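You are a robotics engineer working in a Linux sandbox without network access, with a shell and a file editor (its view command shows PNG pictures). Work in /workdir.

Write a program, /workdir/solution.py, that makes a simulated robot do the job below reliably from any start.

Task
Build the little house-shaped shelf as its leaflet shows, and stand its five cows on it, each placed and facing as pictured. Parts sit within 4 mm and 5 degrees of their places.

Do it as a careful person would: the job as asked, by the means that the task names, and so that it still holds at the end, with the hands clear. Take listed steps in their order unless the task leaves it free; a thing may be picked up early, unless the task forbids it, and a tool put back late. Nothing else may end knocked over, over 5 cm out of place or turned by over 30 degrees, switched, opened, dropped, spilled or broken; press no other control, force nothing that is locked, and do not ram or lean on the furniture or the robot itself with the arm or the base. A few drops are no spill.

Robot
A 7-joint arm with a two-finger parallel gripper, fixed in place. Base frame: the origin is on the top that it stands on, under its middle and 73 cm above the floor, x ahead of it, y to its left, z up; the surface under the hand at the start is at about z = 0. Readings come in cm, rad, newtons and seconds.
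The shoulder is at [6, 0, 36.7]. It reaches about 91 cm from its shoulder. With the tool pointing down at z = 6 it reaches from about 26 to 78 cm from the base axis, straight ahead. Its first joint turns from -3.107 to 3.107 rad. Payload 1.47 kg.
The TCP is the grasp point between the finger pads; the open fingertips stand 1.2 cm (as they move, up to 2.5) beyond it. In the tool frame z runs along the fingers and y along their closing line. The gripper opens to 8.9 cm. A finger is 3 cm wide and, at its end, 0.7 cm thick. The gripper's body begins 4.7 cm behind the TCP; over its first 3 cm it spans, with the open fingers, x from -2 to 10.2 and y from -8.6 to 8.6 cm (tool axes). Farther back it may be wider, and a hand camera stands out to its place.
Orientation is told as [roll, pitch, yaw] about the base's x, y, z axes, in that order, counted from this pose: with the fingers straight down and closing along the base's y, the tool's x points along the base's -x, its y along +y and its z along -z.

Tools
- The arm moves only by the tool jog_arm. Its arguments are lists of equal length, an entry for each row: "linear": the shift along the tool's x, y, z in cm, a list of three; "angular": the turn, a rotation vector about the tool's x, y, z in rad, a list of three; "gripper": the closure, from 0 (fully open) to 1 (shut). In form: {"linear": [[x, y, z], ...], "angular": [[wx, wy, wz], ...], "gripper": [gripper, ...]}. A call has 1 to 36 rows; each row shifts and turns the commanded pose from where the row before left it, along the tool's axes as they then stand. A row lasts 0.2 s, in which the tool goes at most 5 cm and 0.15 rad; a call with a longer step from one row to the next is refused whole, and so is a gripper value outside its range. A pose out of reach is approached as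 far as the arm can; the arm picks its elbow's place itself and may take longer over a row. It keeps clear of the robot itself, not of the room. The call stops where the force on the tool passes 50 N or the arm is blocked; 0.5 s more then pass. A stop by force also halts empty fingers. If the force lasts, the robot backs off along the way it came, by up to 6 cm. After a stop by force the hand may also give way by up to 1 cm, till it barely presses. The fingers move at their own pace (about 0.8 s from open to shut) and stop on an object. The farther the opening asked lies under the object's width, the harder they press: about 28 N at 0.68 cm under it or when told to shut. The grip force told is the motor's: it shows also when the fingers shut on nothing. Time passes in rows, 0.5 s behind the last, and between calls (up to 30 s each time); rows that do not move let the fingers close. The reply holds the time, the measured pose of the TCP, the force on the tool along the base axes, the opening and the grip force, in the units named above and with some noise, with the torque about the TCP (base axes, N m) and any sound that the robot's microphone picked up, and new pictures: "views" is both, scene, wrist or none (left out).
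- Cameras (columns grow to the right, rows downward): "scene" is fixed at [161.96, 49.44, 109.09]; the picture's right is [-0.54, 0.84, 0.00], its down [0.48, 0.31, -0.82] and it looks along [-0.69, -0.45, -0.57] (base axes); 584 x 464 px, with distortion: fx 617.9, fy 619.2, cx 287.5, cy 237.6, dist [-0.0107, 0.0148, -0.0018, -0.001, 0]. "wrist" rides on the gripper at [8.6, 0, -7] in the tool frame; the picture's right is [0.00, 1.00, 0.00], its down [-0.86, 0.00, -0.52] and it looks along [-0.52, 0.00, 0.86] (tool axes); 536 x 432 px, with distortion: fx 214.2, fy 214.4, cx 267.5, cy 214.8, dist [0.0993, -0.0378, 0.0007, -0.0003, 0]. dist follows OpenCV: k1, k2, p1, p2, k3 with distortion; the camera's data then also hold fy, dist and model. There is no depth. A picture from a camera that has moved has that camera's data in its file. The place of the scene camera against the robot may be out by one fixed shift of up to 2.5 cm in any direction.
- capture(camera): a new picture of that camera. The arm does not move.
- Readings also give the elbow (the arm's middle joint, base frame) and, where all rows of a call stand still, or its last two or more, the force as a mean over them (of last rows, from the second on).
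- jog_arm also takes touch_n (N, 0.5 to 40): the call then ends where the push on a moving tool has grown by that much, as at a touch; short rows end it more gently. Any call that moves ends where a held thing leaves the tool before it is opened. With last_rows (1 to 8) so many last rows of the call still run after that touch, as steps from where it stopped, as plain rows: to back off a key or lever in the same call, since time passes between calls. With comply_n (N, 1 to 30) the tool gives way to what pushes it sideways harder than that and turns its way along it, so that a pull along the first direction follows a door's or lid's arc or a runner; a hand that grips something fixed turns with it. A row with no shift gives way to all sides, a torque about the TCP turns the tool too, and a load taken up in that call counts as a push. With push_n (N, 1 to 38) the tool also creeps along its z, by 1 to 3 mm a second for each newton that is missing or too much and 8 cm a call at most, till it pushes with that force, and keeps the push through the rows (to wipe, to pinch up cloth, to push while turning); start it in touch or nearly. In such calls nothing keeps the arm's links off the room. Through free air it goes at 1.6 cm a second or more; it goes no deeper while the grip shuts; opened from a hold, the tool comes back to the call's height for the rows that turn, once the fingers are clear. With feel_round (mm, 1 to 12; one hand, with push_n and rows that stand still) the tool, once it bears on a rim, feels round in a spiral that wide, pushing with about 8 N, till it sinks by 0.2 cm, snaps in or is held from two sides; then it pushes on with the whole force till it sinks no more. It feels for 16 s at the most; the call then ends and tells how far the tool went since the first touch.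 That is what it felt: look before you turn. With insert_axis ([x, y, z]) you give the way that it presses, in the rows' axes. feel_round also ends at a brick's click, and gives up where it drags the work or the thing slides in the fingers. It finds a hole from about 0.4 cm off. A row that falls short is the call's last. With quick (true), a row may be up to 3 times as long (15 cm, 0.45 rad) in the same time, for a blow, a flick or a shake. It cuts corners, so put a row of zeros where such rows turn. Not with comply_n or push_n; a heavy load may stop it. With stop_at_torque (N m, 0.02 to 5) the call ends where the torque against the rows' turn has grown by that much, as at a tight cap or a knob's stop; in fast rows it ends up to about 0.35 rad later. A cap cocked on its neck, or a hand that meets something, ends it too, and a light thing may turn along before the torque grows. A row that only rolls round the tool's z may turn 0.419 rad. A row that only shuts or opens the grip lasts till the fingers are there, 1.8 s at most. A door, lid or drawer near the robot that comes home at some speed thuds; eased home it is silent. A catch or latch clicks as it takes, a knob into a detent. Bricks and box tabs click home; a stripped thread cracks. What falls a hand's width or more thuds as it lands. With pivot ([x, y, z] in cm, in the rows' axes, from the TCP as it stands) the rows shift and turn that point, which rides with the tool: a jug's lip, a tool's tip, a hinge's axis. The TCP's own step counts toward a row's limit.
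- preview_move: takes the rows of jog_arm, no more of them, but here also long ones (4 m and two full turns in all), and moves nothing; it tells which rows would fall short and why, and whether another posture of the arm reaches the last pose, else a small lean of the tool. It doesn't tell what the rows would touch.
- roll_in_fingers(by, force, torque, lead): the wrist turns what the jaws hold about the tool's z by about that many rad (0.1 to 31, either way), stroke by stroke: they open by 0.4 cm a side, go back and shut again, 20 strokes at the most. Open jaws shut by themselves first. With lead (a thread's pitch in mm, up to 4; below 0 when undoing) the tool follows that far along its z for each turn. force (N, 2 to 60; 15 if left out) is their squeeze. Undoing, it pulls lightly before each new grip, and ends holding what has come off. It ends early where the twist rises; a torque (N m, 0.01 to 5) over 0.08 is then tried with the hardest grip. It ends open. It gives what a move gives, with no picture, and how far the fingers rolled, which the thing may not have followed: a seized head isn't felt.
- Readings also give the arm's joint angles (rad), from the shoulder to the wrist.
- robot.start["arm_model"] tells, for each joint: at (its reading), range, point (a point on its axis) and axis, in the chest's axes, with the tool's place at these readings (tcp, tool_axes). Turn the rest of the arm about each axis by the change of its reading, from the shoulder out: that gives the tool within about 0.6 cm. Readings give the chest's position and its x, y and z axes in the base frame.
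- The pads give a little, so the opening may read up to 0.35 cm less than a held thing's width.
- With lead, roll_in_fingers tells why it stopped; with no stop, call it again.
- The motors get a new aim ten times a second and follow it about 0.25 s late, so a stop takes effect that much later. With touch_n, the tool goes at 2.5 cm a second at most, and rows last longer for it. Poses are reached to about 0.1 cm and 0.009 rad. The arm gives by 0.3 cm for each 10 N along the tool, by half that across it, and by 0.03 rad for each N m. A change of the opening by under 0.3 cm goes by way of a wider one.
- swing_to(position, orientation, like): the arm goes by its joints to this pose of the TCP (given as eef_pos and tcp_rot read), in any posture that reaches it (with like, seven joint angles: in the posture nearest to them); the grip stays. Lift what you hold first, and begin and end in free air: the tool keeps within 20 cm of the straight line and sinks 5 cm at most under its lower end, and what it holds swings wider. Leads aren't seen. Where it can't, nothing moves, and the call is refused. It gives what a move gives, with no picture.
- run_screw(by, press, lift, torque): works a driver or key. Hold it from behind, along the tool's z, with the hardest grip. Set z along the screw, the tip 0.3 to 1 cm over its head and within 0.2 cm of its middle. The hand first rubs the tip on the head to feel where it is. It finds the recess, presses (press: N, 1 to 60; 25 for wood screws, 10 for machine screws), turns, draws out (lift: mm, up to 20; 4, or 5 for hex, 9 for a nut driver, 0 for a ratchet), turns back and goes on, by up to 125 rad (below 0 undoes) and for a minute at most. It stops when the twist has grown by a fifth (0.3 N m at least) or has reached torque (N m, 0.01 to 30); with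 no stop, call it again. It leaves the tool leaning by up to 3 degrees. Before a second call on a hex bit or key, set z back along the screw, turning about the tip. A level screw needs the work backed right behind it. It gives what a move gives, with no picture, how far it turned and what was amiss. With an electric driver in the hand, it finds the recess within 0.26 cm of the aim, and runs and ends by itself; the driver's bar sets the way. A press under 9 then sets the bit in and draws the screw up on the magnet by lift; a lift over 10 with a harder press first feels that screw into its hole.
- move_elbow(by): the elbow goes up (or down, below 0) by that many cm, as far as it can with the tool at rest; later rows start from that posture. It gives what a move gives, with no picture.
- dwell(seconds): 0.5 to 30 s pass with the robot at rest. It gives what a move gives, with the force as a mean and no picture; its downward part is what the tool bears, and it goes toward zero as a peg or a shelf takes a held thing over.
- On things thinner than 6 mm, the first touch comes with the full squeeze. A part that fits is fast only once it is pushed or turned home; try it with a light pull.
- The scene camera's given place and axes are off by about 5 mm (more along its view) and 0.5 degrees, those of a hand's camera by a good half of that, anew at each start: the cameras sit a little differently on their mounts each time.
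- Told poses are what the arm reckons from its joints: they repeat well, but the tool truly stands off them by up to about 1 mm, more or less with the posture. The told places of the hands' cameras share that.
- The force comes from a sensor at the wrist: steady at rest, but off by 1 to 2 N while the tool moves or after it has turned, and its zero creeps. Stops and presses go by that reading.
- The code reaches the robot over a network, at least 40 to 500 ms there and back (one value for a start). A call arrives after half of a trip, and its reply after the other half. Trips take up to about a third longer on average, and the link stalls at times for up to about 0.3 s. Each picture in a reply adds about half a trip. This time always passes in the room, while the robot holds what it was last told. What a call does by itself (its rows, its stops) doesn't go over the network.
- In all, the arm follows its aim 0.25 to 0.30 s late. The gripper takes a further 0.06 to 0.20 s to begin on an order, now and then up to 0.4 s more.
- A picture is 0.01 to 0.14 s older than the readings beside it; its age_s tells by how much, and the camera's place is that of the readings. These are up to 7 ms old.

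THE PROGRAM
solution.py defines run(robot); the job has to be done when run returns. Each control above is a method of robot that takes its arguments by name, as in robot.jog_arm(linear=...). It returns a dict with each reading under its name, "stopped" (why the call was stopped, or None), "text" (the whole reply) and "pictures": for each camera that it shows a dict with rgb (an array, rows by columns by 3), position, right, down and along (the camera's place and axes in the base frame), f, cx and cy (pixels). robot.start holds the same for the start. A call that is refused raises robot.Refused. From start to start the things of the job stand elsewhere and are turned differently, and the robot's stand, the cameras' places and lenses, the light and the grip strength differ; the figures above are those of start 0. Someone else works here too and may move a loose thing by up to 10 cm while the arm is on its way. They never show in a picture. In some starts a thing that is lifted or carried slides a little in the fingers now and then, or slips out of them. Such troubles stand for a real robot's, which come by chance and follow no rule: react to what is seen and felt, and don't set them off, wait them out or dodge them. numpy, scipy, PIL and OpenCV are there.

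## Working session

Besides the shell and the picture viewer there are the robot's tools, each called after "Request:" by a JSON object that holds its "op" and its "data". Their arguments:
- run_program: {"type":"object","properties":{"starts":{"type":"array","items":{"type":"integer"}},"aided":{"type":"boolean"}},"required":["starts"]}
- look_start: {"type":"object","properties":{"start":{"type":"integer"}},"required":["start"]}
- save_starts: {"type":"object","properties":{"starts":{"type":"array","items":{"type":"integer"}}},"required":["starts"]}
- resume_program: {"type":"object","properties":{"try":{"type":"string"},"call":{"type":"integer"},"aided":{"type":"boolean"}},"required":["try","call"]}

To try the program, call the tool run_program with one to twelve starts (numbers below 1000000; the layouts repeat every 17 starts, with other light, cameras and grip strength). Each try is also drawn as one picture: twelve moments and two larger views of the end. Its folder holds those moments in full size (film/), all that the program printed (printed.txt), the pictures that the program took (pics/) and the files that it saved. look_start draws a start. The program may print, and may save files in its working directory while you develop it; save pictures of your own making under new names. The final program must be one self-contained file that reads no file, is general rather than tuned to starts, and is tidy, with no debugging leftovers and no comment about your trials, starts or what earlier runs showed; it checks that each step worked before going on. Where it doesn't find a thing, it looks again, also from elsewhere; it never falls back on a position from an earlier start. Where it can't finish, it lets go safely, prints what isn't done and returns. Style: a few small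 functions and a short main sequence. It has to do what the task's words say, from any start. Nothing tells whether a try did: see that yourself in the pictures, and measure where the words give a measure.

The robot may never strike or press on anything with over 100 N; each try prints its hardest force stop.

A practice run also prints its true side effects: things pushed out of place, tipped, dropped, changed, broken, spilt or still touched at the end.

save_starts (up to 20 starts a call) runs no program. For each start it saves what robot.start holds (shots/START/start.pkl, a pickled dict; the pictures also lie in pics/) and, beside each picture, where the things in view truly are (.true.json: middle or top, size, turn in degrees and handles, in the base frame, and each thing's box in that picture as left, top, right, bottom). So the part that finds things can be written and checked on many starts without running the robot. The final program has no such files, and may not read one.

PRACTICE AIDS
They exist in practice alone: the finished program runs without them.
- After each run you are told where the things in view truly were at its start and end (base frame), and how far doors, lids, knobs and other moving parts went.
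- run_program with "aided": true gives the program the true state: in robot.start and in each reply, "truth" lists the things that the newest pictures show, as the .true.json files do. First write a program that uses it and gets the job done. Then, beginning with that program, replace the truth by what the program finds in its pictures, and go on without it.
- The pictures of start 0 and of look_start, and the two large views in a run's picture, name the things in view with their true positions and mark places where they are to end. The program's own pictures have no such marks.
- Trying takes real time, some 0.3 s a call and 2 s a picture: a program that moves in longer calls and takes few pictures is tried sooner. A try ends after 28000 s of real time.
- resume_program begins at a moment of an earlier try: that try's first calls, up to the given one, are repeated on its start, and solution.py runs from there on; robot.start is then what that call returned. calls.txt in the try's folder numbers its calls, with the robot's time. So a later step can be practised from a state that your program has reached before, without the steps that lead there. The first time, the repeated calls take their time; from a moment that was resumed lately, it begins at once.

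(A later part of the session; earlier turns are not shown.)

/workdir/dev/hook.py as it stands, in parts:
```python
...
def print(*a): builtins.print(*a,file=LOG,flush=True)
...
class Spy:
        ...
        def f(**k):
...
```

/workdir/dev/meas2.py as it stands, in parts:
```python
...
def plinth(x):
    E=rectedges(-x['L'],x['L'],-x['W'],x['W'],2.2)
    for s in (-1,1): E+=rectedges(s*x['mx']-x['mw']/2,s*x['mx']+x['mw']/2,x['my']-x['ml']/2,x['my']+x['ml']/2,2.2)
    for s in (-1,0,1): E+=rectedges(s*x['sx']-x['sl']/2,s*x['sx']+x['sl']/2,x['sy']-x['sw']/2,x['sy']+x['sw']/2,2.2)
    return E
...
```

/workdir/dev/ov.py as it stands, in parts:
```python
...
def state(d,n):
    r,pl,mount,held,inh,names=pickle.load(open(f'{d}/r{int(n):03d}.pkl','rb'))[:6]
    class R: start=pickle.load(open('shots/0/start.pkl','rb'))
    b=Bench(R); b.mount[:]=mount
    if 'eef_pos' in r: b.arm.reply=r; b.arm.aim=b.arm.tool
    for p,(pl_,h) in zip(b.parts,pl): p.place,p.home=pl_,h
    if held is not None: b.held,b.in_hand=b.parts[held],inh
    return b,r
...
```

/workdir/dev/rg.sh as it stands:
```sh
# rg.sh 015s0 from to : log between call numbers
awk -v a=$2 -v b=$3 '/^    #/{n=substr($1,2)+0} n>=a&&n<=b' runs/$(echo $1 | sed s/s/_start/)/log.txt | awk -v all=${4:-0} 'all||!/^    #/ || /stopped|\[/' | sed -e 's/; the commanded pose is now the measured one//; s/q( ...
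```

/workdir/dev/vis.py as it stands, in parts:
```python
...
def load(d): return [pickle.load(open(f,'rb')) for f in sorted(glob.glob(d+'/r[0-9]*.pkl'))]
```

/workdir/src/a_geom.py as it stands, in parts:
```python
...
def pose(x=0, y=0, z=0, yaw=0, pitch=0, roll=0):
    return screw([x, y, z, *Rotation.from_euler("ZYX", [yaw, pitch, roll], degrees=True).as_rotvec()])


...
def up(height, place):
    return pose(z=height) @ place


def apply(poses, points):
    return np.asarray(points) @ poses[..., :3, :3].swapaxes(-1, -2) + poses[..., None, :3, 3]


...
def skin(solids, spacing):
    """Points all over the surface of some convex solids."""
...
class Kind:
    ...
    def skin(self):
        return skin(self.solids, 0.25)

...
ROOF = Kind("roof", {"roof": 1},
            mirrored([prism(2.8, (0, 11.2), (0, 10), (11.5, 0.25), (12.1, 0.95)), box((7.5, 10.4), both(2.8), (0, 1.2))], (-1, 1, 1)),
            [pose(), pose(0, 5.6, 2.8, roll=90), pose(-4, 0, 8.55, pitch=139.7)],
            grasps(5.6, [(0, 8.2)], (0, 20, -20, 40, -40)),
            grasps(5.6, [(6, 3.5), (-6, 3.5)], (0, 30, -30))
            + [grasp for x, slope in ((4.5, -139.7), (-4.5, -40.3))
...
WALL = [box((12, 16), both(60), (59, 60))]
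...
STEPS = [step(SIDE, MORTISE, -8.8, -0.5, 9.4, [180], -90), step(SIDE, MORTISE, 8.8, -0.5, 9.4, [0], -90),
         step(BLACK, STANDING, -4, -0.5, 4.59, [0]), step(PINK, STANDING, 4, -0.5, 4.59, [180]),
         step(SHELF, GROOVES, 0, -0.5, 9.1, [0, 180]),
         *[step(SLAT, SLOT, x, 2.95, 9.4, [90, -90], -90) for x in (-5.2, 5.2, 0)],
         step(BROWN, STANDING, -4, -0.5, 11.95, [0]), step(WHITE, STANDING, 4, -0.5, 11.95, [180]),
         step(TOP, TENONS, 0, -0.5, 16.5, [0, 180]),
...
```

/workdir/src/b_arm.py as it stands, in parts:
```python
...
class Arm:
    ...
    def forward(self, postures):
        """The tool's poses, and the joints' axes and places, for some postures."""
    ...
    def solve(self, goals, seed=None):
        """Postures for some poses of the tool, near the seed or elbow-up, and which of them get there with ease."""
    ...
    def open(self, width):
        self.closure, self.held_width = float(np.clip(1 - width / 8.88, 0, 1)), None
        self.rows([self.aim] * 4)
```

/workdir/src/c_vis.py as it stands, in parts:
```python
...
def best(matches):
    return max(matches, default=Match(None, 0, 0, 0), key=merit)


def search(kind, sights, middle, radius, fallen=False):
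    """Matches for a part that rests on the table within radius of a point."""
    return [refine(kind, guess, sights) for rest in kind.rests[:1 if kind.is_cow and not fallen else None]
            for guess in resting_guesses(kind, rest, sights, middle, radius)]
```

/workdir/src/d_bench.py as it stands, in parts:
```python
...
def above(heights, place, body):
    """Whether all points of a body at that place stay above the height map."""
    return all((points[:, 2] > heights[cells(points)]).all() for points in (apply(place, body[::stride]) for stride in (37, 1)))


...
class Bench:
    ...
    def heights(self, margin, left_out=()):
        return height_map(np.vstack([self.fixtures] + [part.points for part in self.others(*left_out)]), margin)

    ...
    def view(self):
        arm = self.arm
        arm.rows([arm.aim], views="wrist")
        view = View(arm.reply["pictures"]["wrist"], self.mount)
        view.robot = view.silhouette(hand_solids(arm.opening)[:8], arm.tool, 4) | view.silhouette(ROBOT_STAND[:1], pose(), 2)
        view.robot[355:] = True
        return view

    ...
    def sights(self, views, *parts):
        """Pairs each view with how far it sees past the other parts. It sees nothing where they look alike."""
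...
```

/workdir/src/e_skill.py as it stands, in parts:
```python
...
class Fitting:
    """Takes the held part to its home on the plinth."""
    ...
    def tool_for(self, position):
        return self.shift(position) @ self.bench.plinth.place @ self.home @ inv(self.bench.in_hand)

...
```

```bash
cd /workdir; for s in 18 24 26 27 31 34; do echo "== $s"; grep -e 'stock.*slat' runs/018_start$s/log.txt | sed 's/^ *stock//; s/slat //; s/0\././g' | tail -12 | tr '\n' '|'; echo; done | cut -c1-700; rm -f v/a.png; python dev/ov.py v/a.png 018s27:753,844
```

```text
== 18
#705 7 q.77 v.38 (-.01 .03 -.06)(-.2 -.1 -.0)|#705 8 q.86 v.47 (.01 -.19 .05)(1.4 .1 .0)|#705 9 q.89 v.47 (.01 -.01 -.14)(.1 .1 -.0)|#743 7 q.84 v.37 (-.01 .02 -.08)(-.2 -.0 -.0)|#743 8 q.88 v.47 (-.00 -.21 .06)(1.5 .1 .0)|#743 9 q.87 v.48 (.01 -.03 -.12)(.2 .1 -.0)|#782 7 q.88 v.40 (-.01 .02 -.07)(-.1 -.0 -.0)|#782 8 q.89 v.47 (.00 -.17 .04)(1.2 .1 .0)|#782 9 q.89 v.47 (.02 -.02 -.13)(.1 .1 -.0)|#809 7 q.83 v.40 (-.02 .03 -.07)(-.2 -.1 -.0)|#809 8 q.89 v.47 (.01 -.17 .03)(1.2 .1 .0)|#809 9 q.88 v.48 (.01 -.01 -.14)(.0 .1 -.0)|
== 24
#674 7 q.82 v.11 (-.03 -.01 -.00)(.1 -.2 .0)|#674 8 q.78 v.13 (.01 -.03 -.09)(.2 .1 .0)|#674 9 q.85 v.19 (-.01 -.10 -.10)(.7 -.1 .0)|#724 7 q.95 v.16 (-.03 -.07 -.07)(.5 -.2 .0)|#724 8 q.87 v.12 (.03 -.05 -.10)(.3 .2 .0)|#724 9 q.86 v.19 (-.01 -.18 -.04)(1.3 -.1 -.0)|#767 7 q.77 v.11 (-.03 -.04 -.00)(.3 -.2 .0)|#767 8 q.66 v.13 (.05 .03 -.11)(-.3 .4 .0)|#767 9 q.85 v.19 (-.01 -.08 -.07)(.6 -.0 .0)|#811 7 q.85 v.13 (-.04 -.07 -.08)(.5 -.2 -.0)|#811 8 q.89 v.15 (.00 -.04 -.09)(.3 .1 .0)|#811 9 q.85 v.14 (-.00 -.02 -.08)(.1 -.1 -.0)|
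== 26
#484 7 q.86 v.41 (.03 .02 -.06)(-.2 .1 .0)|#484 8 q.78 v.42 (.04 -.01 -.02)(.1 .2 .0)|#484 9 q.95 v.39 (.02 .00 -.07)(-.0 .1 -.0)|#524 7 q.88 v.14 (.04 -.04 -.06)(.3 .2 -.0)|#524 8 q.83 v.14 (.04 -.00 -.10)(.0 .3 .0)|#524 9 q.91 v.19 (.04 .00 -.11)(-.0 .3 .0)|#557 7 q.95 v.19 (.04 -.36 -.02)(2.6 .2 -.0)|#557 8 q.79 v.13 (.05 .01 -.11)(-.1 .3 .0)|#557 9 q.89 v.10 (.03 -.01 -.05)(.1 .2 -.0)|#612 7 q.97 v.15 (.03 -.09 -.09)(.6 .2 -.0)|#612 8 q.80 v.18 (.03 -.03 -.11)(.2 .2 .0)|#612 9 q.61 v.13 (.03 -.00 -.00)(.0 .2 .0)|
== 27
#715 7 q.85 v.16 (.03 -.00 -.08)(.0 .2 -.0)|#715 8 q.98 v.15 (.03 .02 -.12)(-.1 .2 .0)|#715 9 q.79 v.20 (.06 .18 -.12)(-1.3 .4 .0)|#753 7 q.80 v.20 (.04 -.20 -.03)(1.4 .3 -.0)|#753 8 q.92 v.13 (.02 -.07 -.05)(.5 .2 .0)|#753 9 q.80 v.10 (.01 -.05 -.03)(.4 .0 -.0)|#785 7 q.84 v.19 (.05 -.11 -.01)(.8 .4 .0)|#785 8 q.85 v.15 (.02 -.03 -.07)(.2 .2 .0)|#785 9 q.77 v.10 (.01 -.09 -.00)(.6 .0 -.0)|#844 7 q.89 v.27 (.04 -.04 -.10)(.3 .1 -.0)|#844 8 q.80 v.24 (.01 -.06 -.09)(.5 .1 .0)|#844 9 q.89 v.22 (.02 -.00 -.05)(.0 .1 -.0)|
== 31
#463 7 q.93 v.42 (-.02 -.31 -.13)(2.2 -.2 -.0)|#463 8 q.85 v.42 (.02 -.02 -.13)(.1 .1 .0)|#463 9 q.95 v.38 (-.00 -.04 -.13)(.3 .0 -.0)|#509 7 q.89 v.15 (-.06 -.09 -.07)(.6 -.4 .0)|#509 8 q.90 v.12 (.03 -.07 -.13)(.5 .2 -.0)|#509 9 q.84 v.18 (-.01 -.04 -.11)(.3 -.1 -.0)|#539 7 q.90 v.11 (-.03 -.14 -.05)(1.0 -.2 .0)|#539 8 q.93 v.19 (.03 -.32 -.08)(2.3 .2 -.0)|#539 9 q.87 v.09 (.01 -.08 -.03)(.5 .0 -.0)|#589 7 q.90 v.16 (-.02 -.02 -.15)(.1 -.1 -.0)|#589 8 q.79 v.14 (.02 .01 -.17)(-.1 .1 -.0)|#589 9 q.83 v.13 (.03 .09 .06)(-.6 .2 -.0)|
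== 34
#609 7 q.88 v.20 (.01 -.01 -.11)(.1 .0 .0)|#609 8 q.80 v.16 (-.00 -.00 -.11)(.0 .0 .0)|#609 9 q.94 v.15 (-.02 -.06 -.05)(.4 -.1 .0)|#644 7 q.88 v.11 (-.02 -.03 -.03)(.2 -.1 .0)|#644 8 q.78 v.22 (-.01 -.22 -.04)(1.6 -.0 .0)|#644 9 q.88 v.12 (-.01 -.08 -.07)(.6 -.0 .0)|#669 7 q.88 v.11 (-.02 -.05 -.03)(.4 -.2 .0)|#669 8 q.88 v.21 (.01 -.15 -.08)(1.1 .1 -.0)|#669 9 q.94 v.15 (-.02 -.07 -.07)(.5 -.1 .0)|#715 7 q.74 v.23 (.02 .02 -.12)(-.1 .1 -.0)|#715 8 q.89 v.29 (.04 .01 -.11)(-.1 .1 -.0)|#715 9 q.84 v.24 (-.00 .01 -.15)(-.1 .1 -.0)|
```

View /workdir/v/a.png

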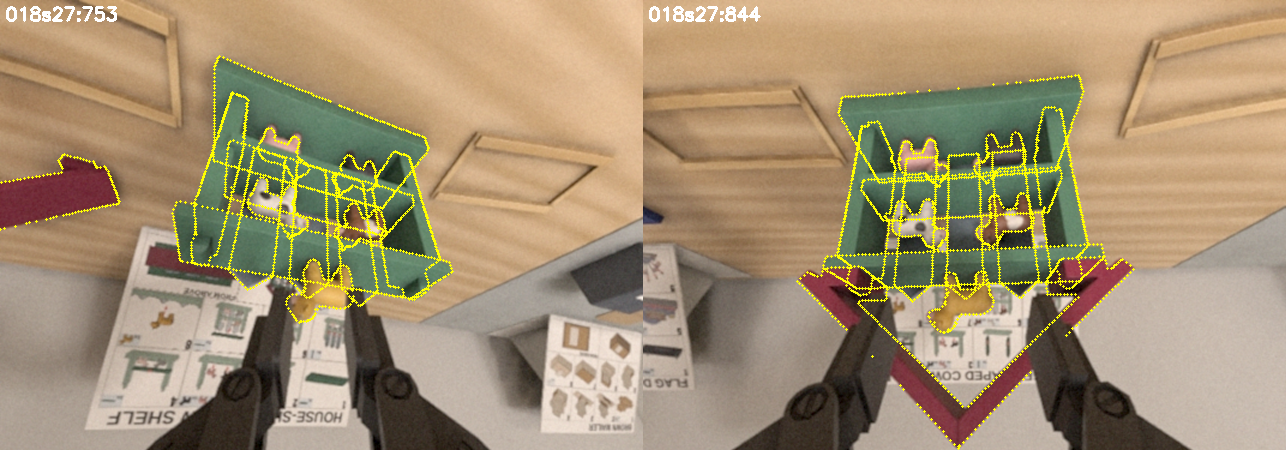

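```bash
cd /workdir; cat dev/tv.py; head -c 1500 <(grep -v '^    #' runs/018_start28/log.txt | head -5); ls runs/018_start28/r0[0-2]*.pkl | tr '\n' ' '
```

```text
# offline survey test on saved pictures
import sys,time; A=sys.argv[1:]; __name__='x'
exec(open('dev/ov.py').read())
LAY=pickle.load(open('dev/layouts.pkl','rb'))
def err(k,T,tr):
    key={'plinth':'green pl'}.get(k.name,k.name)
    t=min([t for t in tr if key in t['name']],key=lambda t:norm(t['centre'][:2]-T[:2,3]),default=tr[0])
    y=np.degrees(np.arctan2(T[1,0],T[0,0]))-t['yaw']-{'side board':180,'slat':90,'leaflet':90}.get(k.name,0); m=180 if k in(SHELF,TOP,ROOF) else 360
    return norm(t['centre'][:2]-T[:2,3]),(y+m/2)%m-m/2,T[2,2],T[2,3]
for d in A:
    ns=[f[-7:-4] for f in sorted(glob.glob(d+'/r[0-9]*.pkl'))][:8 if d[5:8]>'008' else 4]; b,_=state(d,ns[0]) if d[5:8]>'008' else state('runs/011_start6',sorted(glob.glob('runs/011_start6/r[0-9]*.pkl'))[0][-7:-4])
    b.arm.rows=lambda *a,**k:None; V=[]; tr=LAY[int(d.split('start')[1])%17]; t0=time.time(); o=[]
    for n in ns:
        r=pickle.load(open(f'{d}/r{n}.pkl','rb')); b.arm.reply=r if isinstance(r,dict) else r[0]; V.append(b.view())
    mid=np.array([t for t in tr if 'green pl' in t['name']][0]['centre'])
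    for p in [b.leaflet,b.plinth]+b.parts[2:]:
        S=b.sights(V[:4] if p in b.parts[:2] else V,p); m=best(search(p.kind,S,mid,50))
        if p is b.plinth:
            S=b.sights(V,p); m=refine(PLINTH,m.place,S,calibrate=True); ms=[refine(PLINTH,m.place@pose(yaw=y),S) for y in (0,180)]; m=best(ms); o.append('cuts %.2f %.2f'%(ms[0].cuts,ms[1].cuts))
        p.place=m.place; e=err(p.kind,m.place,tr)
        if m.quality<.7 or e[0]>.6 or abs(e[1])>5 or e[2]<.9 or (p.kind in(SIDE,SLAT) and e[3]<1): o.append('%s q%.2f v%.2f e%.1f %.0f up%.0f z%.1f'%(p.kind.name[:5],*m[1:3],*e))
    print(d[5:],round(time.time()-t0),' | '.join(o),flush=True)
      TRUE green plinth (40.2 29.3 1.1) 0.0 0
SURVEY [ 0.0795 -0.0278 -0.3591 -0.0008  0.005   0.0074] [('plint', '(40.2 29.2 -0.0)'), ('leafl', '(39.1 61.2 0.1)'), ('roof', '(66.3 45.3 -0.1)'), ('top b', '(41.9 7.1 0.5)'), ('shelf', '(-1.4 29.8 0.5)'), ('side ', '(20.7 27.9 1.7)'), ('side ', '(11.8 28.7 1.7)'), ('slat', '(60.9 23.3 1.3)'), ('slat', '(74.2 21.6 1.3)'), ('slat', '(67.5 22.5 1.3)'), ('yello', '(33.7 47.4 2.4)'), ('pink ', '(26.4 45.6 2.4)'), ('brown', '(50.2 40.9 2.4)'), ('white', '(33.4 40.7 2.4)'), ('black', '(41.4 42.5 2.4)')]
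PLAN#24 side board : 5 g0 home
  check#32 side b q0.87 v0.85 c0.55 (0.08 -0.01 -0.00)(0.0 0.0 0.0)
  find#32 side b True  q0.87 v0.85 (0.08 -0.00 -0.00)(0.0 0.0 0.0) 
runs/018_start28/r005.pkl runs/018_start28/r007.pkl runs/018_start28/r009.pkl runs/018_start28/r011.pkl runs/018_start28/r015.pkl runs/018_start28/r018.pkl runs/018_start28/r022.pkl runs/018_start28/r024.pkl 
```

```bash
cd /workdir; cat > dev/tx.py <<'E'
# right and wrong identifications of the green boards in the survey pictures
import sys,time; A=sys.argv[1:]; __name__='x'
exec(open('dev/ov.py').read())
LAY=pickle.load(open('dev/layouts.pkl','rb'))
for d in A:
    ns=[f[-7:-4] for f in sorted(glob.glob(d+'/r[0-9][0-9][0-9].pkl'))][:9]; b,_=state(d,ns[8]); b.arm.rows=lambda *a,**k:None; V=[]; tr=LAY[int(d.split('start')[1])%17]
    for n in ns[:8]: b.arm.reply=pickle.load(open(f'{d}/r{n}.pkl','rb'))[0]; V.append(b.view())
    for p in b.parts[3:]: p.place=None
    o=[]
    for p in b.parts[3:6]:
        ms=search(p.kind,b.sights(V,p),b.plinth.place[:3,3],60)
        right=lambda m:any(p.kind.name in t['name'] and norm(t['centre'][:2]-m.place[:2,3])<1.2 for t in tr)
        o.append(p.kind.name[:3]+' %.2f %.2f %.2f'%best(filter(right,ms))[1:]+' / %.2f %.2f %.2f'%best(m for m in ms if not right(m))[1:])
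    print(d[5:],' | '.join(o).replace('0.','.'),flush=True)
E
(python dev/tx.py runs/018_start{18,24,26,27,28,29,30,31,32} > /tmp/a.txt &  python dev/tx.py runs/018_start34 runs/017_start{25,28,33} runs/016_start{19,20,21,22,23} > /tmp/b.txt; wait); cat /tmp/a.txt /tmp/b.txt
```

```text
018_start18 top .81 1.00 .72 / .52 1.00 -.24 | she .68 1.00 .00 / .72 1.00 .00 | sid .82 1.00 .57 / .65 1.00 .00
018_start24 top .94 1.00 .70 / .54 1.00 -.24 | she .77 1.00 .00 / .77 1.00 .00 | sid .88 1.00 .60 / .64 1.00 .00
018_start26 top .91 1.00 .71 / .53 1.00 -.24 | she .70 1.00 .00 / .82 1.00 .00 | sid .87 1.00 .59 / .58 1.00 .00
018_start27 top .91 1.00 .73 / .67 1.00 -.20 | she .81 1.00 .00 / .77 1.00 .00 | sid .90 1.00 .57 / .59 1.00 .00
018_start28 top .00 .00 .00 / .78 1.00 -.24 | she .96 1.00 .00 / .74 .94 .00 | sid .87 1.00 .62 / .52 1.00 .00
018_start29 top .96 1.00 .72 / .63 1.00 -.25 | she .85 1.00 .00 / .84 1.00 .00 | sid .93 1.00 .53 / .72 1.00 .00
018_start30 top .96 1.00 .73 / .65 1.00 -.25 | she .80 1.00 .00 / .86 1.00 .00 | sid .81 1.00 .59 / .59 1.00 .00
018_start31 top .80 1.00 .66 / .64 1.00 -.25 | she .83 1.00 .00 / .68 1.00 .00 | sid .82 1.00 .56 / .63 1.00 .00
018_start32 top .86 .90 .72 / .66 1.00 -.24 | she .84 1.00 .00 / .36 1.00 .00 | sid .92 1.00 .58 / .60 1.00 .00
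018_start34 top .80 1.00 .71 / .60 1.00 -.20 | she .81 1.00 .00 / .77 1.00 .00 | sid .89 1.00 .58 / .46 1.00 .00
017_start25 top .97 1.00 .73 / .48 1.00 -.25 | she .70 1.00 .00 / .80 1.00 .00 | sid .90 1.00 .53 / .59 1.00 -.24
017_start28 top .00 .00 .00 / .77 1.00 -.24 | she .97 1.00 .00 / .64 .98 .00 | sid .86 1.00 .61 / .60 1.00 -.24
017_start33 top .92 1.00 .71 / .73 1.00 -.25 | she .88 1.00 .00 / .79 1.00 .00 | sid .89 1.00 .58 / .63 1.00 .00
016_start19 top .74 1.00 .63 / .53 1.00 -.24 | she .66 1.00 .00 / .50 1.00 .00 | sid .86 1.00 .53 / .45 1.00 .00
016_start20 top .91 1.00 .74 / .53 1.00 -.22 | she .77 1.00 .00 / .80 1.00 .00 | sid .85 1.00 .55 / .57 1.00 .00
016_start21 top .81 1.00 .72 / .64 1.00 -.24 | she .93 1.00 .00 / .68 1.00 .00 | sid .90 1.00 .57 / .56 1.00 .00
016_start22 top .94 1.00 .69 / .52 1.00 -.25 | she .79 1.00 .00 / .81 1.00 .00 | sid .90 1.00 .54 / .53 1.00 .00
016_start23 top .96 1.00 .73 / .55 1.00 -.25 | she .76 1.00 .00 / .80 1.00 .00 | sid .92 1.00 .57 / .56 1.00 .00
```

```bash
cd /workdir; cat dev/zl.py; grep -A12 'PLAN#419' runs/018_start18/log.txt | grep -v '^    #' | cut -c1-200;  awk '/PLAN#419/{p=1} /PLAN#507/{p=0} p' runs/018_start18/log.txt | grep -e find -e check -e Setb | cut -c1-200; rm -f v/a.png; python dev/zl.py 018s18:424:13 018s18:468:13
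```

```text
# zl.py 017s30:189:14 ... zoom on a part: picture + labels
import sys; A=sys.argv[1:]; __name__='x'
exec(open('dev/ov.py').read()); ims=[]
COL={'wood':(120,170,210),'green':(60,160,40),'slat':(230,200,150),'roof':(60,20,150),'black':(0,0,0),'white':(255,255,255),'pink':(200,160,255),'brown':(20,70,130),'yellow':(0,230,255),'blue':(255,0,0)}
for a in A:
    d,n,i=a.split(':'); b,r=state('runs/'+d.replace('s','_start'),n); v=View(r['pictures']['wrist'],b.mount); p=b.parts[int(i)]
    c=v.project([p.place[:3,3]])[0]; M=np.float32([[3,0,120-3*c[0]],[0,3,120-3*c[1]]])
    im=cv2.warpAffine(np.uint8(255*(r['pictures']['wrist']['rgb'][...,::-1]/255)**.6),M,(240,240),flags=cv2.INTER_CUBIC)
    L=cv2.warpAffine(np.uint8([COL[e[0]] for e in PALETTE])[v.label],M,(240,240),flags=cv2.INTER_NEAREST)
    print(a,v.rgb[int(c[1]),int(c[0])].round())
    ims.append(np.vstack([im,L]))
cv2.imwrite('v/a.png',np.hstack(ims))
PLAN#419 white cow : 13 g2 park(34 -14 2)
      TRUE grooved side board (-8.9 -0.5 9.4) 0.0 0
  check#424 white  q0.23 v1.00 c0.00 (-0.05 -0.11 0.00)(0.0 0.0 0.3)
  find#424 white  True  q0.58 v0.68 (-3.70 -6.89 -0.01)(0.0 -0.0 69.1) 
Setback: the white cow is not where it was
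  check#424 white  q0.23 v1.00 c0.00 (-0.05 -0.11 0.00)(0.0 0.0 0.3)
  find#424 white  True  q0.58 v0.68 (-3.70 -6.89 -0.01)(0.0 -0.0 69.1) 
Setback: the white cow is not where it was
  find#446 white  True FALLEN q0.66 v1.00 (35.8 -44.7 2.4)(110 0 -0) [([35.7, -44.7, 2.4], 109.0, 0)]
  check#474 white  q0.21 v1.00 c0.00 (0.01 -0.08 0.00)(-0.0 0.0 -0.5)
  find#474 white  True  q0.44 v0.77 (7.29 -6.73 -0.02)(0.0 0.0 -107.9) 
  find#474 white  True  q0.44 v0.77 (0.00 0.00 0.00)(-0.0 0.0 0.0) 
Setback: the white cow is not where it was
  find#496 white  True FALLEN q0.89 v1.00 (35.8 -44.6 2.4)(110 0 0) [([35.7, -44.7, 2.4], 109.0, 0)]
018s18:424:13 [155. 151. 151.]Traceback (most recent call last):
  File "/workdir/dev/zl.py", line 6, in <module>
    d,n,i=a.split(':'); b,r=state('runs/'+d.replace('s','_start'),n); v=View(r['pictures']['wrist'],b.mount); p=b.parts[int(i)]
                            ~~~~~^^^^^^^^^^^^^^^^^^^^^^^^^^^^^^^^^^^
  File "<string>", line 5, in state
FileNotFoundError: [Errno 2] No such file or directory: 'runs/018_start18/r468.pkl'
```

View /workdir/v/a.png

```text
The path /workdir/v/a.png does not exist. Please provide a valid path.
```

```bash
cd /workdir; python dev/zl.py 018s18:424:13 018s18:474:13; cp v/a.png v/b.png; python dev/ov.py v/c.png 018s18:424,474; python -c "
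import cv2,numpy as np
a=cv2.imread('v/b.png'); c=cv2.imread('v/c.png'); cv2.imwrite('v/a.png',np.hstack([a[:450],c]))"; grep -h 'check.*\(white\|black\|brown\|pink\|yellow\)' runs/018_*/log.txt | awk '{for(i=3;i<=NF;i++) if($i~/^q/) q[$2]=q[$2]" "substr($i,3)} END{for(k in q) print k,q[k]}'
```

```text
018s18:424:13 [155. 151. 151.]
018s18:474:13 [156. 152. 153.]
brown  .83 .81 .84 .82 .69 .86 .89 .73 .85 .91 .89 .52 .67 .83 .91 .74 .81 .41 .76 .80 .52 .80
yellow  .63 .69 .91 .82 .84 .83 .84 .73 .81 .72 .85
white  .23 .21 .32 .35 .25 .37 .21 .22 .35 .18 .20 .26 .85 .95 .89 .71 .61 .69 .36 .94 .94 .91 .29 .90
pink  .86 .90 .98 .93 .89 .94 .66 .54 .43 .83 .90 .87 .90 .84 .82 .81 .90 .87 .85
black  .88 .90 .62 .94 .96 .88 .83 .99 .81 .84 .88 .81 .88 .00 .91
```

View /workdir/v/a.png

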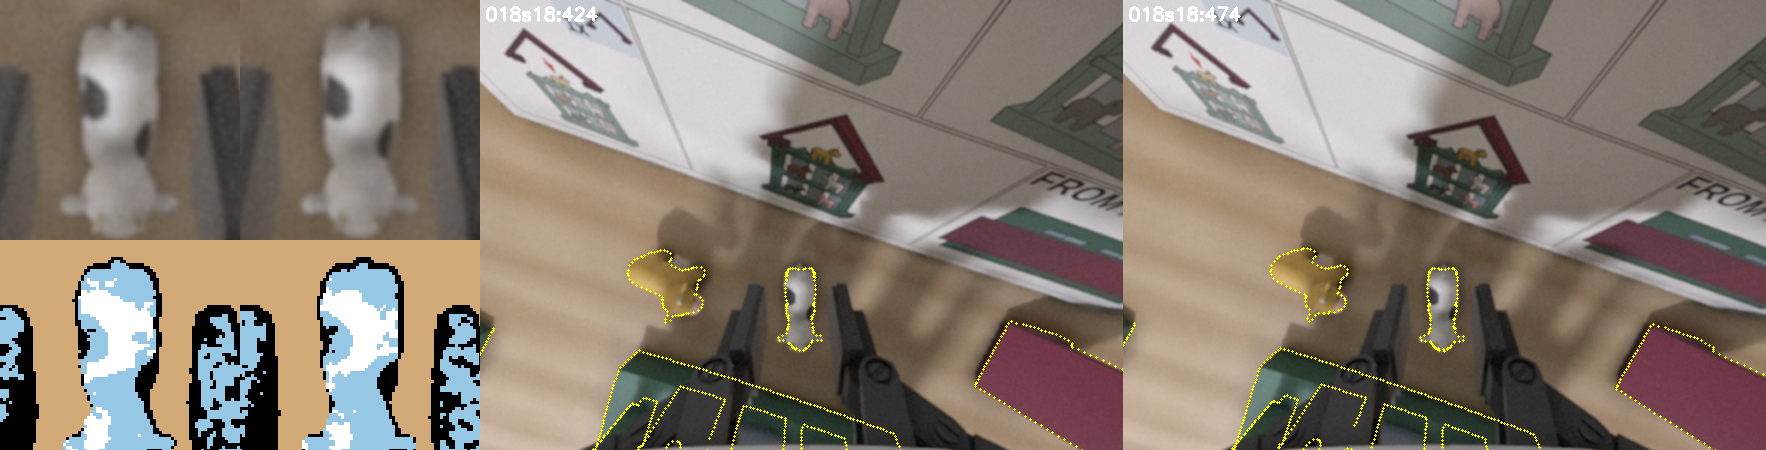

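```bash
cd /workdir; awk '/PLAN.*roof/{p=1} p' runs/018_start29/log.txt | grep -v TRUE | cut -c1-150 | head -34
```

```text
PLAN#755 roof : 2 g0 home
    #756 jog 2  t1461 (53.98 -34.88 25.91) F(0.3 -0.3 -0.0) w 3.25 0.1 q(-0.6 0.5 -0.0 1.6 0.0 1.1 -0.6)  
    #757 jog 4  t1464 (54.02 -34.91 25.89) F(0.4 0.2 -0.2) w 6.84 0.0 q(-0.6 0.5 -0.0 1.6 0.0 1.1 -0.6)  
    #758 swi 0  t1466 (19.02 -53.81 25.87) F(0.2 -0.1 -0.0) w 6.84 0.0 q(-1.3 0.3 -0.0 1.8 0.0 1.0 0.1)  
    #759 jog 5  t1468 (19.02 -53.79 14.80) F(0.3 -0.4 0.1) w 6.84 0.1 q(-1.3 0.5 -0.0 1.9 0.0 0.7 0.1)  
    #760 jog 1 views=wrist t1469 (19.02 -53.80 14.82) F(0.2 -0.3 0.2) w 6.84 0.1 q(-1.3 0.5 -0.0 1.9 0.0 0.7 0.1)  
  check#760 roof q0.98 v1.00 c0.00 (0.04 -0.02 -0.02)(0.0 0.0 0.1)
  find#760 roof True  q0.98 v1.00 (-0.04 0.02 -0.02)(-0.0 -0.0 0.1) 
    #761 jog 1  t1471 (19.02 -53.80 14.82) F(0.2 -0.6 0.2) w 6.84 0.1 q(-1.3 0.5 -0.0 1.9 0.0 0.7 0.1)  
    #762 jog 12 touch=6 t1474 (19.01 -53.77 10.30) F(-0.4 0.9 -0.3) w 6.84 0.0 q(-1.3 0.6 -0.0 1.9 0.0 0.6 0.1)  
    #763 jog 4  t1476 (18.99 -53.80 10.34) F(0.1 0.1 0.5) w 5.6 26.8 q(-1.3 0.6 -0.0 1.9 0.0 0.6 0.1)  
    #764 jog 1 views=wrist t1477 (18.99 -53.79 10.34) F(-0.0 0.1 -0.1) w 5.6 26.6 q(-1.3 0.6 -0.0 1.9 0.0 0.6 0.1)  
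  check#764 roof q0.97 v0.59 c0.00 (-0.05 -0.14 0.02)(0.0 0.0 0.0)
    #765 jog 6  t1479 (19.01 -53.76 13.32) F(-0.0 0.4 -1.5) w 5.6 26.7 q(-1.3 0.5 -0.1 1.9 0.0 0.7 0.1)  
Setback: there is no free way for the hand
    #766 jog 4  t1481 (19.02 -53.76 13.36) F(-0.1 0.7 -1.6) w 5.6 27.3 q(-1.3 0.5 -0.1 1.9 0.0 0.7 0.1)  
    #767 jog 1  t1482 (19.02 -53.76 13.36) F(-0.1 0.7 -1.7) w 5.6 26.4 q(-1.3 0.5 -0.1 1.9 0.0 0.7 0.1)  
Setback: there is no free way for the hand
    #768 jog 4  t1484 (19.02 -53.76 13.36) F(-0.0 0.5 -1.7) w 5.6 26.4 q(-1.3 0.5 -0.1 1.9 0.0 0.7 0.1)  
    #769 jog 1  t1485 (19.02 -53.76 13.36) F(0.1 0.5 -1.7) w 5.6 26.8 q(-1.3 0.5 -0.1 1.9 0.0 0.7 0.1)  
Setback: there is no free way for the hand
    #770 jog 4  t1487 (19.02 -53.76 13.36) F(0.1 0.5 -1.9) w 5.6 26.3 q(-1.3 0.5 -0.1 1.9 0.0 0.7 0.1)  
    #771 jog 1  t1488 (19.02 -53.76 13.36) F(-0.0 0.6 -1.8) w 5.6 26.5 q(-1.3 0.5 -0.1 1.9 0.0 0.7 0.1)  
Setback: there is no free way for the hand
    #772 jog 4  t1490 (19.02 -53.76 13.36) F(-0.0 0.5 -1.7) w 5.6 27.2 q(-1.3 0.5 -0.1 1.9 0.0 0.7 0.1)  
    #773 jog 1  t1490 (19.02 -53.76 13.36) F(-0.0 0.7 -1.6) w 5.6 26.8 q(-1.3 0.5 -0.1 1.9 0.0 0.7 0.1)  
Setback: there is no free way for the hand
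    #774 jog 4  t1493 (19.02 -53.76 13.36) F(-0.0 0.7 -1.6) w 5.6 26.9 q(-1.3 0.5 -0.1 1.9 0.0 0.7 0.1)  
    #775 jog 1  t1494 (19.02 -53.76 13.36) F(0.3 0.6 -1.7) w 5.6 27.2 q(-1.3 0.5 -0.1 1.9 0.0 0.7 0.1)  
Setback: there is no free way for the hand
    #776 jog 4  t1496 (19.02 -53.76 13.36) F(0.1 0.8 -1.8) w 5.6 26.7 q(-1.3 0.5 -0.1 1.9 0.0 0.7 0.1)  
    #777 jog 1  t1496 (19.02 -53.76 13.36) F(0.1 0.6 -1.6) w 5.6 26.1 q(-1.3 0.5 -0.1 1.9 0.0 0.7 0.1)  
Setback: there is no free way for the hand
    #778 jog 4  t1498 (19.02 -53.76 13.36) F(0.2 0.7 -1.6) w 5.6 26.9 q(-1.3 0.5 -0.1 1.9 0.0 0.7 0.1)  
```

```bash
cd /workdir; cat > /tmp/t.py <<'E'
__name__='x'; exec(open('dev/ov.py').read())
b,r=state('runs/018_start29',764); arm=b.arm
b.fixtures=np.vstack([b.fixtures,apply(b.leaflet.place,skin(WALL,.5))])
p=b.parts[2]; b.held,b.grasp,b.in_hand=p,ROOF.firm[0],inv(arm.tool)@p.place; arm.aim=up(3,arm.aim)
f=Fitting(b,STEPS[-1],STEPS[-1].homes[0]); print(b.plinth.place.round(2),b.leaflet.place.round(2))
for h in STEPS[-1].homes:
    f.home=h; goal=pose(*b.plinth.place[:3,:3]@(0,-10,0))@f.tool_for((0,0,3.2))
    H=np.maximum(b.heights(2.2),1.5); lifts=np.array([pose(z=z) for z in range(40)])
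    rise,fall=arm.solve(lifts@arm.aim,arm.joints)[0],arm.solve(lifts@goal,arm.solve([goal])[0][0])[0]
    for level in (30,36,44,54):
        i,j=np.int32(np.clip([level-arm.aim[2,3],level-goal[2,3]],0,39)); Q=np.linspace(rise[i],fall[j],60); path=arm.forward(Q)[0]
        print(level,Q[[0,-1]].round(1).tolist(),[''.join('.' if above(H,t,apply(pose(pitch=pv)@b.in_hand,ROOF.skin[::9])) else 'X' for t in path[::2]) for pv in (0,20,-20)])
E
python /tmp/t.py
```

```text
[[-1.000e+00 -2.000e-02  0.000e+00  4.886e+01]
 [ 2.000e-02 -1.000e+00  0.000e+00 -3.187e+01]
 [ 0.000e+00  0.000e+00  1.000e+00  1.400e-01]
 [ 0.000e+00  0.000e+00  0.000e+00  1.000e+00]] [[-6.000e-02  1.000e+00  0.000e+00  5.011e+01]
 [-1.000e+00 -6.000e-02 -0.000e+00 -6.027e+01]
 [-0.000e+00 -0.000e+00  1.000e+00  2.000e-02]
 [ 0.000e+00  0.000e+00  0.000e+00  1.000e+00]]
30 [[-1.3, 0.3, -0.1, 1.7, 0.0, 1.1, 0.1], [-0.5, 0.1, 0.0, 2.0, -0.0, 1.1, -0.4]] ['..XXXXXXXXX.........XXXXX.....', 'X.XXXXXXXX.....XXXXXXXXXXXXX..', '...XXXXXXX........XXXXXXXXXXX.']
36 [[-1.3, 0.3, -0.1, 1.6, 0.0, 1.3, 0.1], [-0.5, 0.0, 0.0, 1.9, 0.0, 1.2, -0.4]] ['..XXXXXX......................', 'X.............................', '...XXXX.............XXXXXX....']
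44 [[-1.3, 0.3, -0.1, 1.4, 0.0, 1.5, 0.1], [-0.5, 0.0, 0.0, 1.7, 0.0, 1.4, -0.4]] ['..............................', 'X.............................', '..............................']
54 [[-1.3, 0.4, -0.1, 0.9, 0.0, 1.8, 0.1], [-0.5, 0.1, 0.0, 1.3, 0.0, 1.7, -0.4]] ['..............................', 'XX............................', '..............................']
30 [[-1.3, 0.3, -0.1, 1.7, 0.0, 1.1, 0.1], [-0.5, 0.1, -0.0, 2.0, -0.0, 1.0, 2.7]] ['.....XXXXXXXXXXXXXXXXXX.......', 'X....XXXXXX.XXXXXXXXXXXXXXXX..', '.....XXXXX....XXXX.XXXXXXXXXX.']
36 [[-1.3, 0.3, -0.1, 1.6, 0.0, 1.3, 0.1], [-0.5, 0.0, -0.0, 1.9, -0.0, 1.2, 2.7]] ['.....XXXX.....................', 'X...............XXXXXXXX......', '.....XX.......................']
44 [[-1.3, 0.3, -0.1, 1.4, 0.0, 1.5, 0.1], [-0.5, 0.0, -0.0, 1.7, -0.0, 1.4, 2.7]] ['..............................', 'X.............................', '..............................']
54 [[-1.3, 0.4, -0.1, 0.9, 0.0, 1.8, 0.1], [-0.5, 0.1, -0.0, 1.3, -0.0, 1.7, 2.7]] ['..............................', 'X.............................', '..............................']
```

```bash
cd /workdir; grep -e '^PLAN' -e '^Setb' runs/018_start24/log.txt | tail -18 | tr '\n' '|'; echo;  sh dev/rg.sh 018s24 724 762 1 | cut -c1-130 | grep -v -e 'TRUE s' -e stock | head -50
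```

```text
Setback: the part slipped out of the fingers|PLAN#440 straighten|PLAN#440 brown cow : 12 g65 park(10 -26 1)|PLAN#460 brown cow : 12 g125 park(10 -26 2)|PLAN#481 brown cow : 12 g4 home|Setback: the part slipped out of the fingers|PLAN#522 brown cow : 12 g201 park(6 -49 2)|PLAN#539 brown cow : 12 g4 home|PLAN#572 white cow : 13 g0 park(56 8 2)|PLAN#587 white cow : 13 g4 home|PLAN#618 top board : 3 g0 home|PLAN#656 yellow cow : 10 g2 home|Setback: the yellow cow is not properly between the fingers|PLAN#685 yellow cow : 10 g2 home|Setback: the yellow cow does not go in|PLAN#736 straighten|PLAN#736 yellow cow : 10 g0 home|PLAN#767 roof : 2 g0 home|
#724 jog 1 V t1474 (21.29 -33.09 25.34) F(.3 -.1 .0) w 2.56 .1   
house#724 q0.96 v0.76 (-.12 .03 .00)(-.0 -.0 .1)
#725 jog 4  t1478 (21.29 -33.09 25.34) F(.1 -.2 -.5) w 3.17 .1   
#726 swi 0  t1480 (24.80 -30.72 24.44) F(1.8 .3 -1.6) w 3.17 .1   
#727 swi 0  t1483 (28.28 -28.42 23.87) F(2.7 -.4 -2.2) w 3.17 .0   
#728 swi 0  t1485 (31.99 -25.96 23.83) F(2.0 -.0 -1.5) w 3.17 .1   
#729 jog 1  t1486 (31.95 -25.97 21.76) F(2.0 .2 -1.5) w 3.17 .1   
#730 jog 7 touch=5 t1488 (32.03 -25.94 19.76) F(.2 .2 .7) w 3.17 .1   
#731 jog 4  t1489 (32.03 -25.94 19.77) F(-.0 -.0 .4) w 2.36 .1   
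#732 jog 4  t1491 (32.03 -25.94 19.76) F(.1 .4 .4) w 1.57 .1   
#733 jog 4  t1493 (32.03 -25.94 19.76) F(-.0 .2 .2) w .92 .0   
#734 jog 4  t1494 (32.03 -25.94 19.76) F(-.1 .2 .2) w 1.6 .1   
#735 jog 4  t1496 (32.03 -25.94 19.76) F(-.3 .3 .4) w 3.2 .1   
#736 jog 2  t1498 (32.03 -25.95 22.79) F(.0 -.1 -.0) w 3.2 .0   
PLAN#736 straighten
PLAN#736 yellow cow : 10 g0 home
#737 jog 4  t1499 (32.03 -25.94 22.75) F(-.2 .2 .0) w 3.2 .1   
#738 swi 0  t1502 (39.58 9.55 19.66) F(-1.9 -.1 1.2) w 3.2 .0   
#739 jog 5  t1503 (39.61 9.52 8.60) F(-1.7 .2 .9) w 3.2 .1   
#740 jog 1 V t1504 (39.59 9.52 8.63) F(-1.8 -.2 1.1) w 3.2 .1   
check#740 yellow q0.91 v1.00 c0.00 (.04 -.17 .00)(-.0 -.0 .2)
find#740 yellow True  q0.92 v1.00 (-.17 -.02 .00)(-.0 .0 .2) 
#741 jog 1  t1506 (39.43 9.48 8.64) F(-1.8 .2 1.4) w 3.2 .1   
#742 jog 15 touch=6 t1509 (39.41 9.51 2.94) F(.3 -.4 -.1) w 3.2 .0   
#743 jog 4  t1511 (39.42 9.51 2.96) F(-.1 -.7 .2) w 2.09 27.9   
#744 jog 6  t1513 (39.45 9.43 5.93) F(.2 -.4 -.4) w 2.09 27.9   
#745 jog 8  t1516 (39.34 9.48 23.95) F(-.2 -.4 -.6) w 2.09 27.2   
#746 swi 0  t1518 (28.30 -30.23 23.49) F(1.6 -.5 -1.5) w 2.09 27.4   
#747 jog 1 V t1520 (28.29 -30.24 23.49) F(1.6 -.2 -1.7) w 2.09 27.9   
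TRUE yellow cow (-.1 -.4 23.0) .0 0
#748 jog 1  t1521 (28.22 -30.32 23.48) F(1.5 .1 -1.5) w 2.09 27.8   
#749 jog 2  t1522 (28.21 -30.29 21.52) F(1.4 -.5 -1.8) w 2.09 28.1   
#750 jog 1 touch=10 t1523 (28.26 -30.33 20.98) F(.0 .0 -.4) w 2.09 28.0   
#751 jog 11 touch=4 t1526 (28.22 -30.30 19.92) F(.1 .4 .2) w 2.09 28.4   
push#751 to -.10 at (-.018 -.014 -.078) 
#752 jog 4  t1528 (28.22 -30.30 19.92) F(.1 .1 .1) w 2.56 .1   
#753 jog 9  t1530 (28.25 -30.28 24.37) F(-.0 .2 .1) w 2.56 .1   
#754 jog 2  t1532 (28.20 -30.33 27.47) F(-.5 -.0 -.0) w 2.56 .1   
#755 swi 0  t1534 (28.28 -30.45 28.63) F(.5 -.1 -.6) w 2.56 .1   
#756 swi 0  t1536 (28.40 -30.64 29.79) F(.3 -.4 -.7) w 2.56 .1   
#757 swi 0  t1538 (28.33 -30.77 30.97) F(-.0 .3 -.3) w 2.56 .1   
#758 swi 0  t1540 (28.25 -30.94 32.23) F(-1.1 -.3 .9) w 2.56 .1   
#759 swi 0  t1542 (28.14 -30.91 33.43) F(-2.1 -.2 1.8) w 2.56 .1   
#760 jog 1 V t1543 (28.15 -30.91 33.44) F(-2.4 .0 1.5) w 2.56 .1   
TRUE yellow cow (-.1 -.4 19.4) .0 0
#761 swi 0  t1545 (24.44 -31.32 31.76) F(-2.1 .1 1.8) w 2.56 .1   
#762 swi 0  t1546 (21.38 -32.84 31.53) F(-1.6 .2 1.3) w 2.56 .0   
```

```bash
cd /workdir; sh dev/rg.sh 018s24 657 712 1 | cut -c1-110 | grep -v -e 'TRUE s' -e stock -e swi | head -64 | tail -62
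```

```text
#657 jog 4  t1299 (21.35 -33.07 25.36) F(-1.8 .8 1.8) w 3.2 .0   
#660 jog 30  t1309 (27.32 8.20 14.91) F(.5 .2 -.6) w 3.2 .0   ["out of reach, approached as far as the arm can
#661 jog 2  t1310 (27.79 8.38 9.98) F(.5 .8 -.8) w 3.2 .0   
#662 jog 1 V t1311 (27.79 8.38 9.95) F(.7 .1 -.2) w 3.2 .1   
check#662 yellow q0.63 v1.00 c0.00 (.05 -.12 .01)(.0 .0 -.6)
find#662 yellow True  q0.66 v1.00 (-.12 -.04 .01)(.0 -.0 -.6) 
#663 jog 1  t1312 (27.65 8.31 9.96) F(.7 .5 -.6) w 3.2 .1   
#664 jog 14 touch=6 t1316 (28.19 8.45 4.40) F(-.1 -.5 -.2) w 3.2 .0   
#665 jog 4  t1318 (28.21 8.46 4.40) F(.1 -.1 .0) w .0 22.4   
Setback: the yellow cow is not properly between the fingers
#666 jog 4  t1320 (28.21 8.46 4.40) F(-.1 -.2 -.2) w .4 .1   
#667 jog 14  t1323 (27.66 8.28 9.90) F(.4 -.6 .1) w .4 .0   
#668 jog 2  t1324 (27.19 8.20 14.88) F(.3 -.3 -.4) w .4 .1   
#671 jog 30  t1336 (19.26 -26.60 23.72) F(-2.6 .6 2.1) w .4 .1   
#672 jog 1 V t1336 (19.26 -26.62 23.73) F(-2.8 .2 2.1) w .4 .1   
#673 jog 30  t1344 (21.36 -32.91 25.25) F(-2.5 .4 1.9) w .4 .1   
#674 jog 1 V t1344 (21.36 -32.92 25.28) F(-2.4 .5 2.3) w .4 .0   
#677 jog 1 V t1351 (20.93 13.69 17.44) F(-.5 .2 .8) w .4 .0   
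#681 jog 1 V t1357 (23.70 9.35 18.20) F(-.1 .3 .7) w .4 .1   
#685 jog 1 V t1364 (25.78 4.60 17.39) F(-1.7 -.0 1.7) w .4 .0   
find#685 yellow True FALLEN q0.89 v1.00 (21.7 8.3 2.4)(-170 -0 -0) [([21.8, 8.4, 2.4], -170.0, 0)]
PLAN#685 yellow cow : 10 g2 home
#686 jog 4  t1372 (25.78 4.60 17.39) F(-1.8 .2 1.5) w 3.2 .0   
#692 jog 1  t1383 (22.79 8.46 8.86) F(.1 -.3 .4) w 3.2 .1   
#693 jog 1 V t1384 (22.79 8.46 8.86) F(-.1 -.1 .2) w 3.2 .1   
check#693 yellow q0.69 v1.00 c0.00 (-.05 .12 .01)(.0 .0 .2)
find#693 yellow True  q0.71 v1.00 (.12 .04 .01)(.0 -.0 .2) 
#694 jog 1  t1385 (22.96 8.52 8.84) F(-.0 .1 .5) w 3.2 .0   
#695 jog 14 touch=6 t1389 (23.03 8.50 3.25) F(-.0 .4 -.4) w 3.2 .0   
#696 jog 4  t1390 (23.01 8.49 3.25) F(-.1 .1 -.4) w 2.09 27.6   
#697 jog 5  t1392 (22.97 8.51 6.27) F(-.2 -.0 -.8) w 2.09 27.5   
#698 jog 7  t1394 (23.04 8.57 11.12) F(-.0 .2 -.8) w 2.09 28.1   ["out of reach, approached as far as the arm 
#700 jog 30  t1403 (50.70 -5.99 36.45) F(.1 -.2 -1.4) w 2.09 27.9   
#701 jog 30  t1410 (46.26 -25.61 35.01) F(-.4 .1 .1) w 2.09 27.6   
#702 jog 30  t1417 (34.06 -33.27 28.06) F(-.6 .6 .4) w 2.09 27.7   
#703 jog 30  t1420 (30.58 -32.57 25.69) F(-.7 .5 .3) w 2.09 27.7   ['out of reach, approached as far as the ar
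#704 jog 1 V t1421 (30.59 -32.57 25.69) F(-1.0 .6 .5) w 2.09 27.7   
TRUE yellow cow (2.8 1.6 25.4) -16.0 24
house#704 q0.96 v0.45 (.12 -.03 .00)(.0 -.0 -.1)
#705 jog 1  t1422 (30.58 -32.65 25.77) F(-.9 .7 .0) w 2.09 27.5   
#706 jog 2  t1423 (30.62 -32.71 25.66) F(-.7 .4 .0) w 2.09 28.4   ['out of reach, approached as far as the arm
#707 jog 1 touch=10 t1425 (30.42 -32.81 25.24) F(-.1 .1 -.3) w 2.09 28.4   
Setback: the yellow cow does not go in
#708 jog 4  t1427 (30.43 -32.82 25.24) F(-.1 -.0 -.3) w 2.09 28.5   
#709 jog 3  t1429 (30.68 -32.56 26.09) F(.0 -.2 -.6) w 2.09 28.4   
#711 jog 30  t1439 (56.91 -20.54 41.06) F(-.9 -.1 .8) w 2.09 28.2   
#712 jog 30  t1446 (38.85 9.46 15.31) F(-1.8 .4 1.0) w 2.09 28.2   
```

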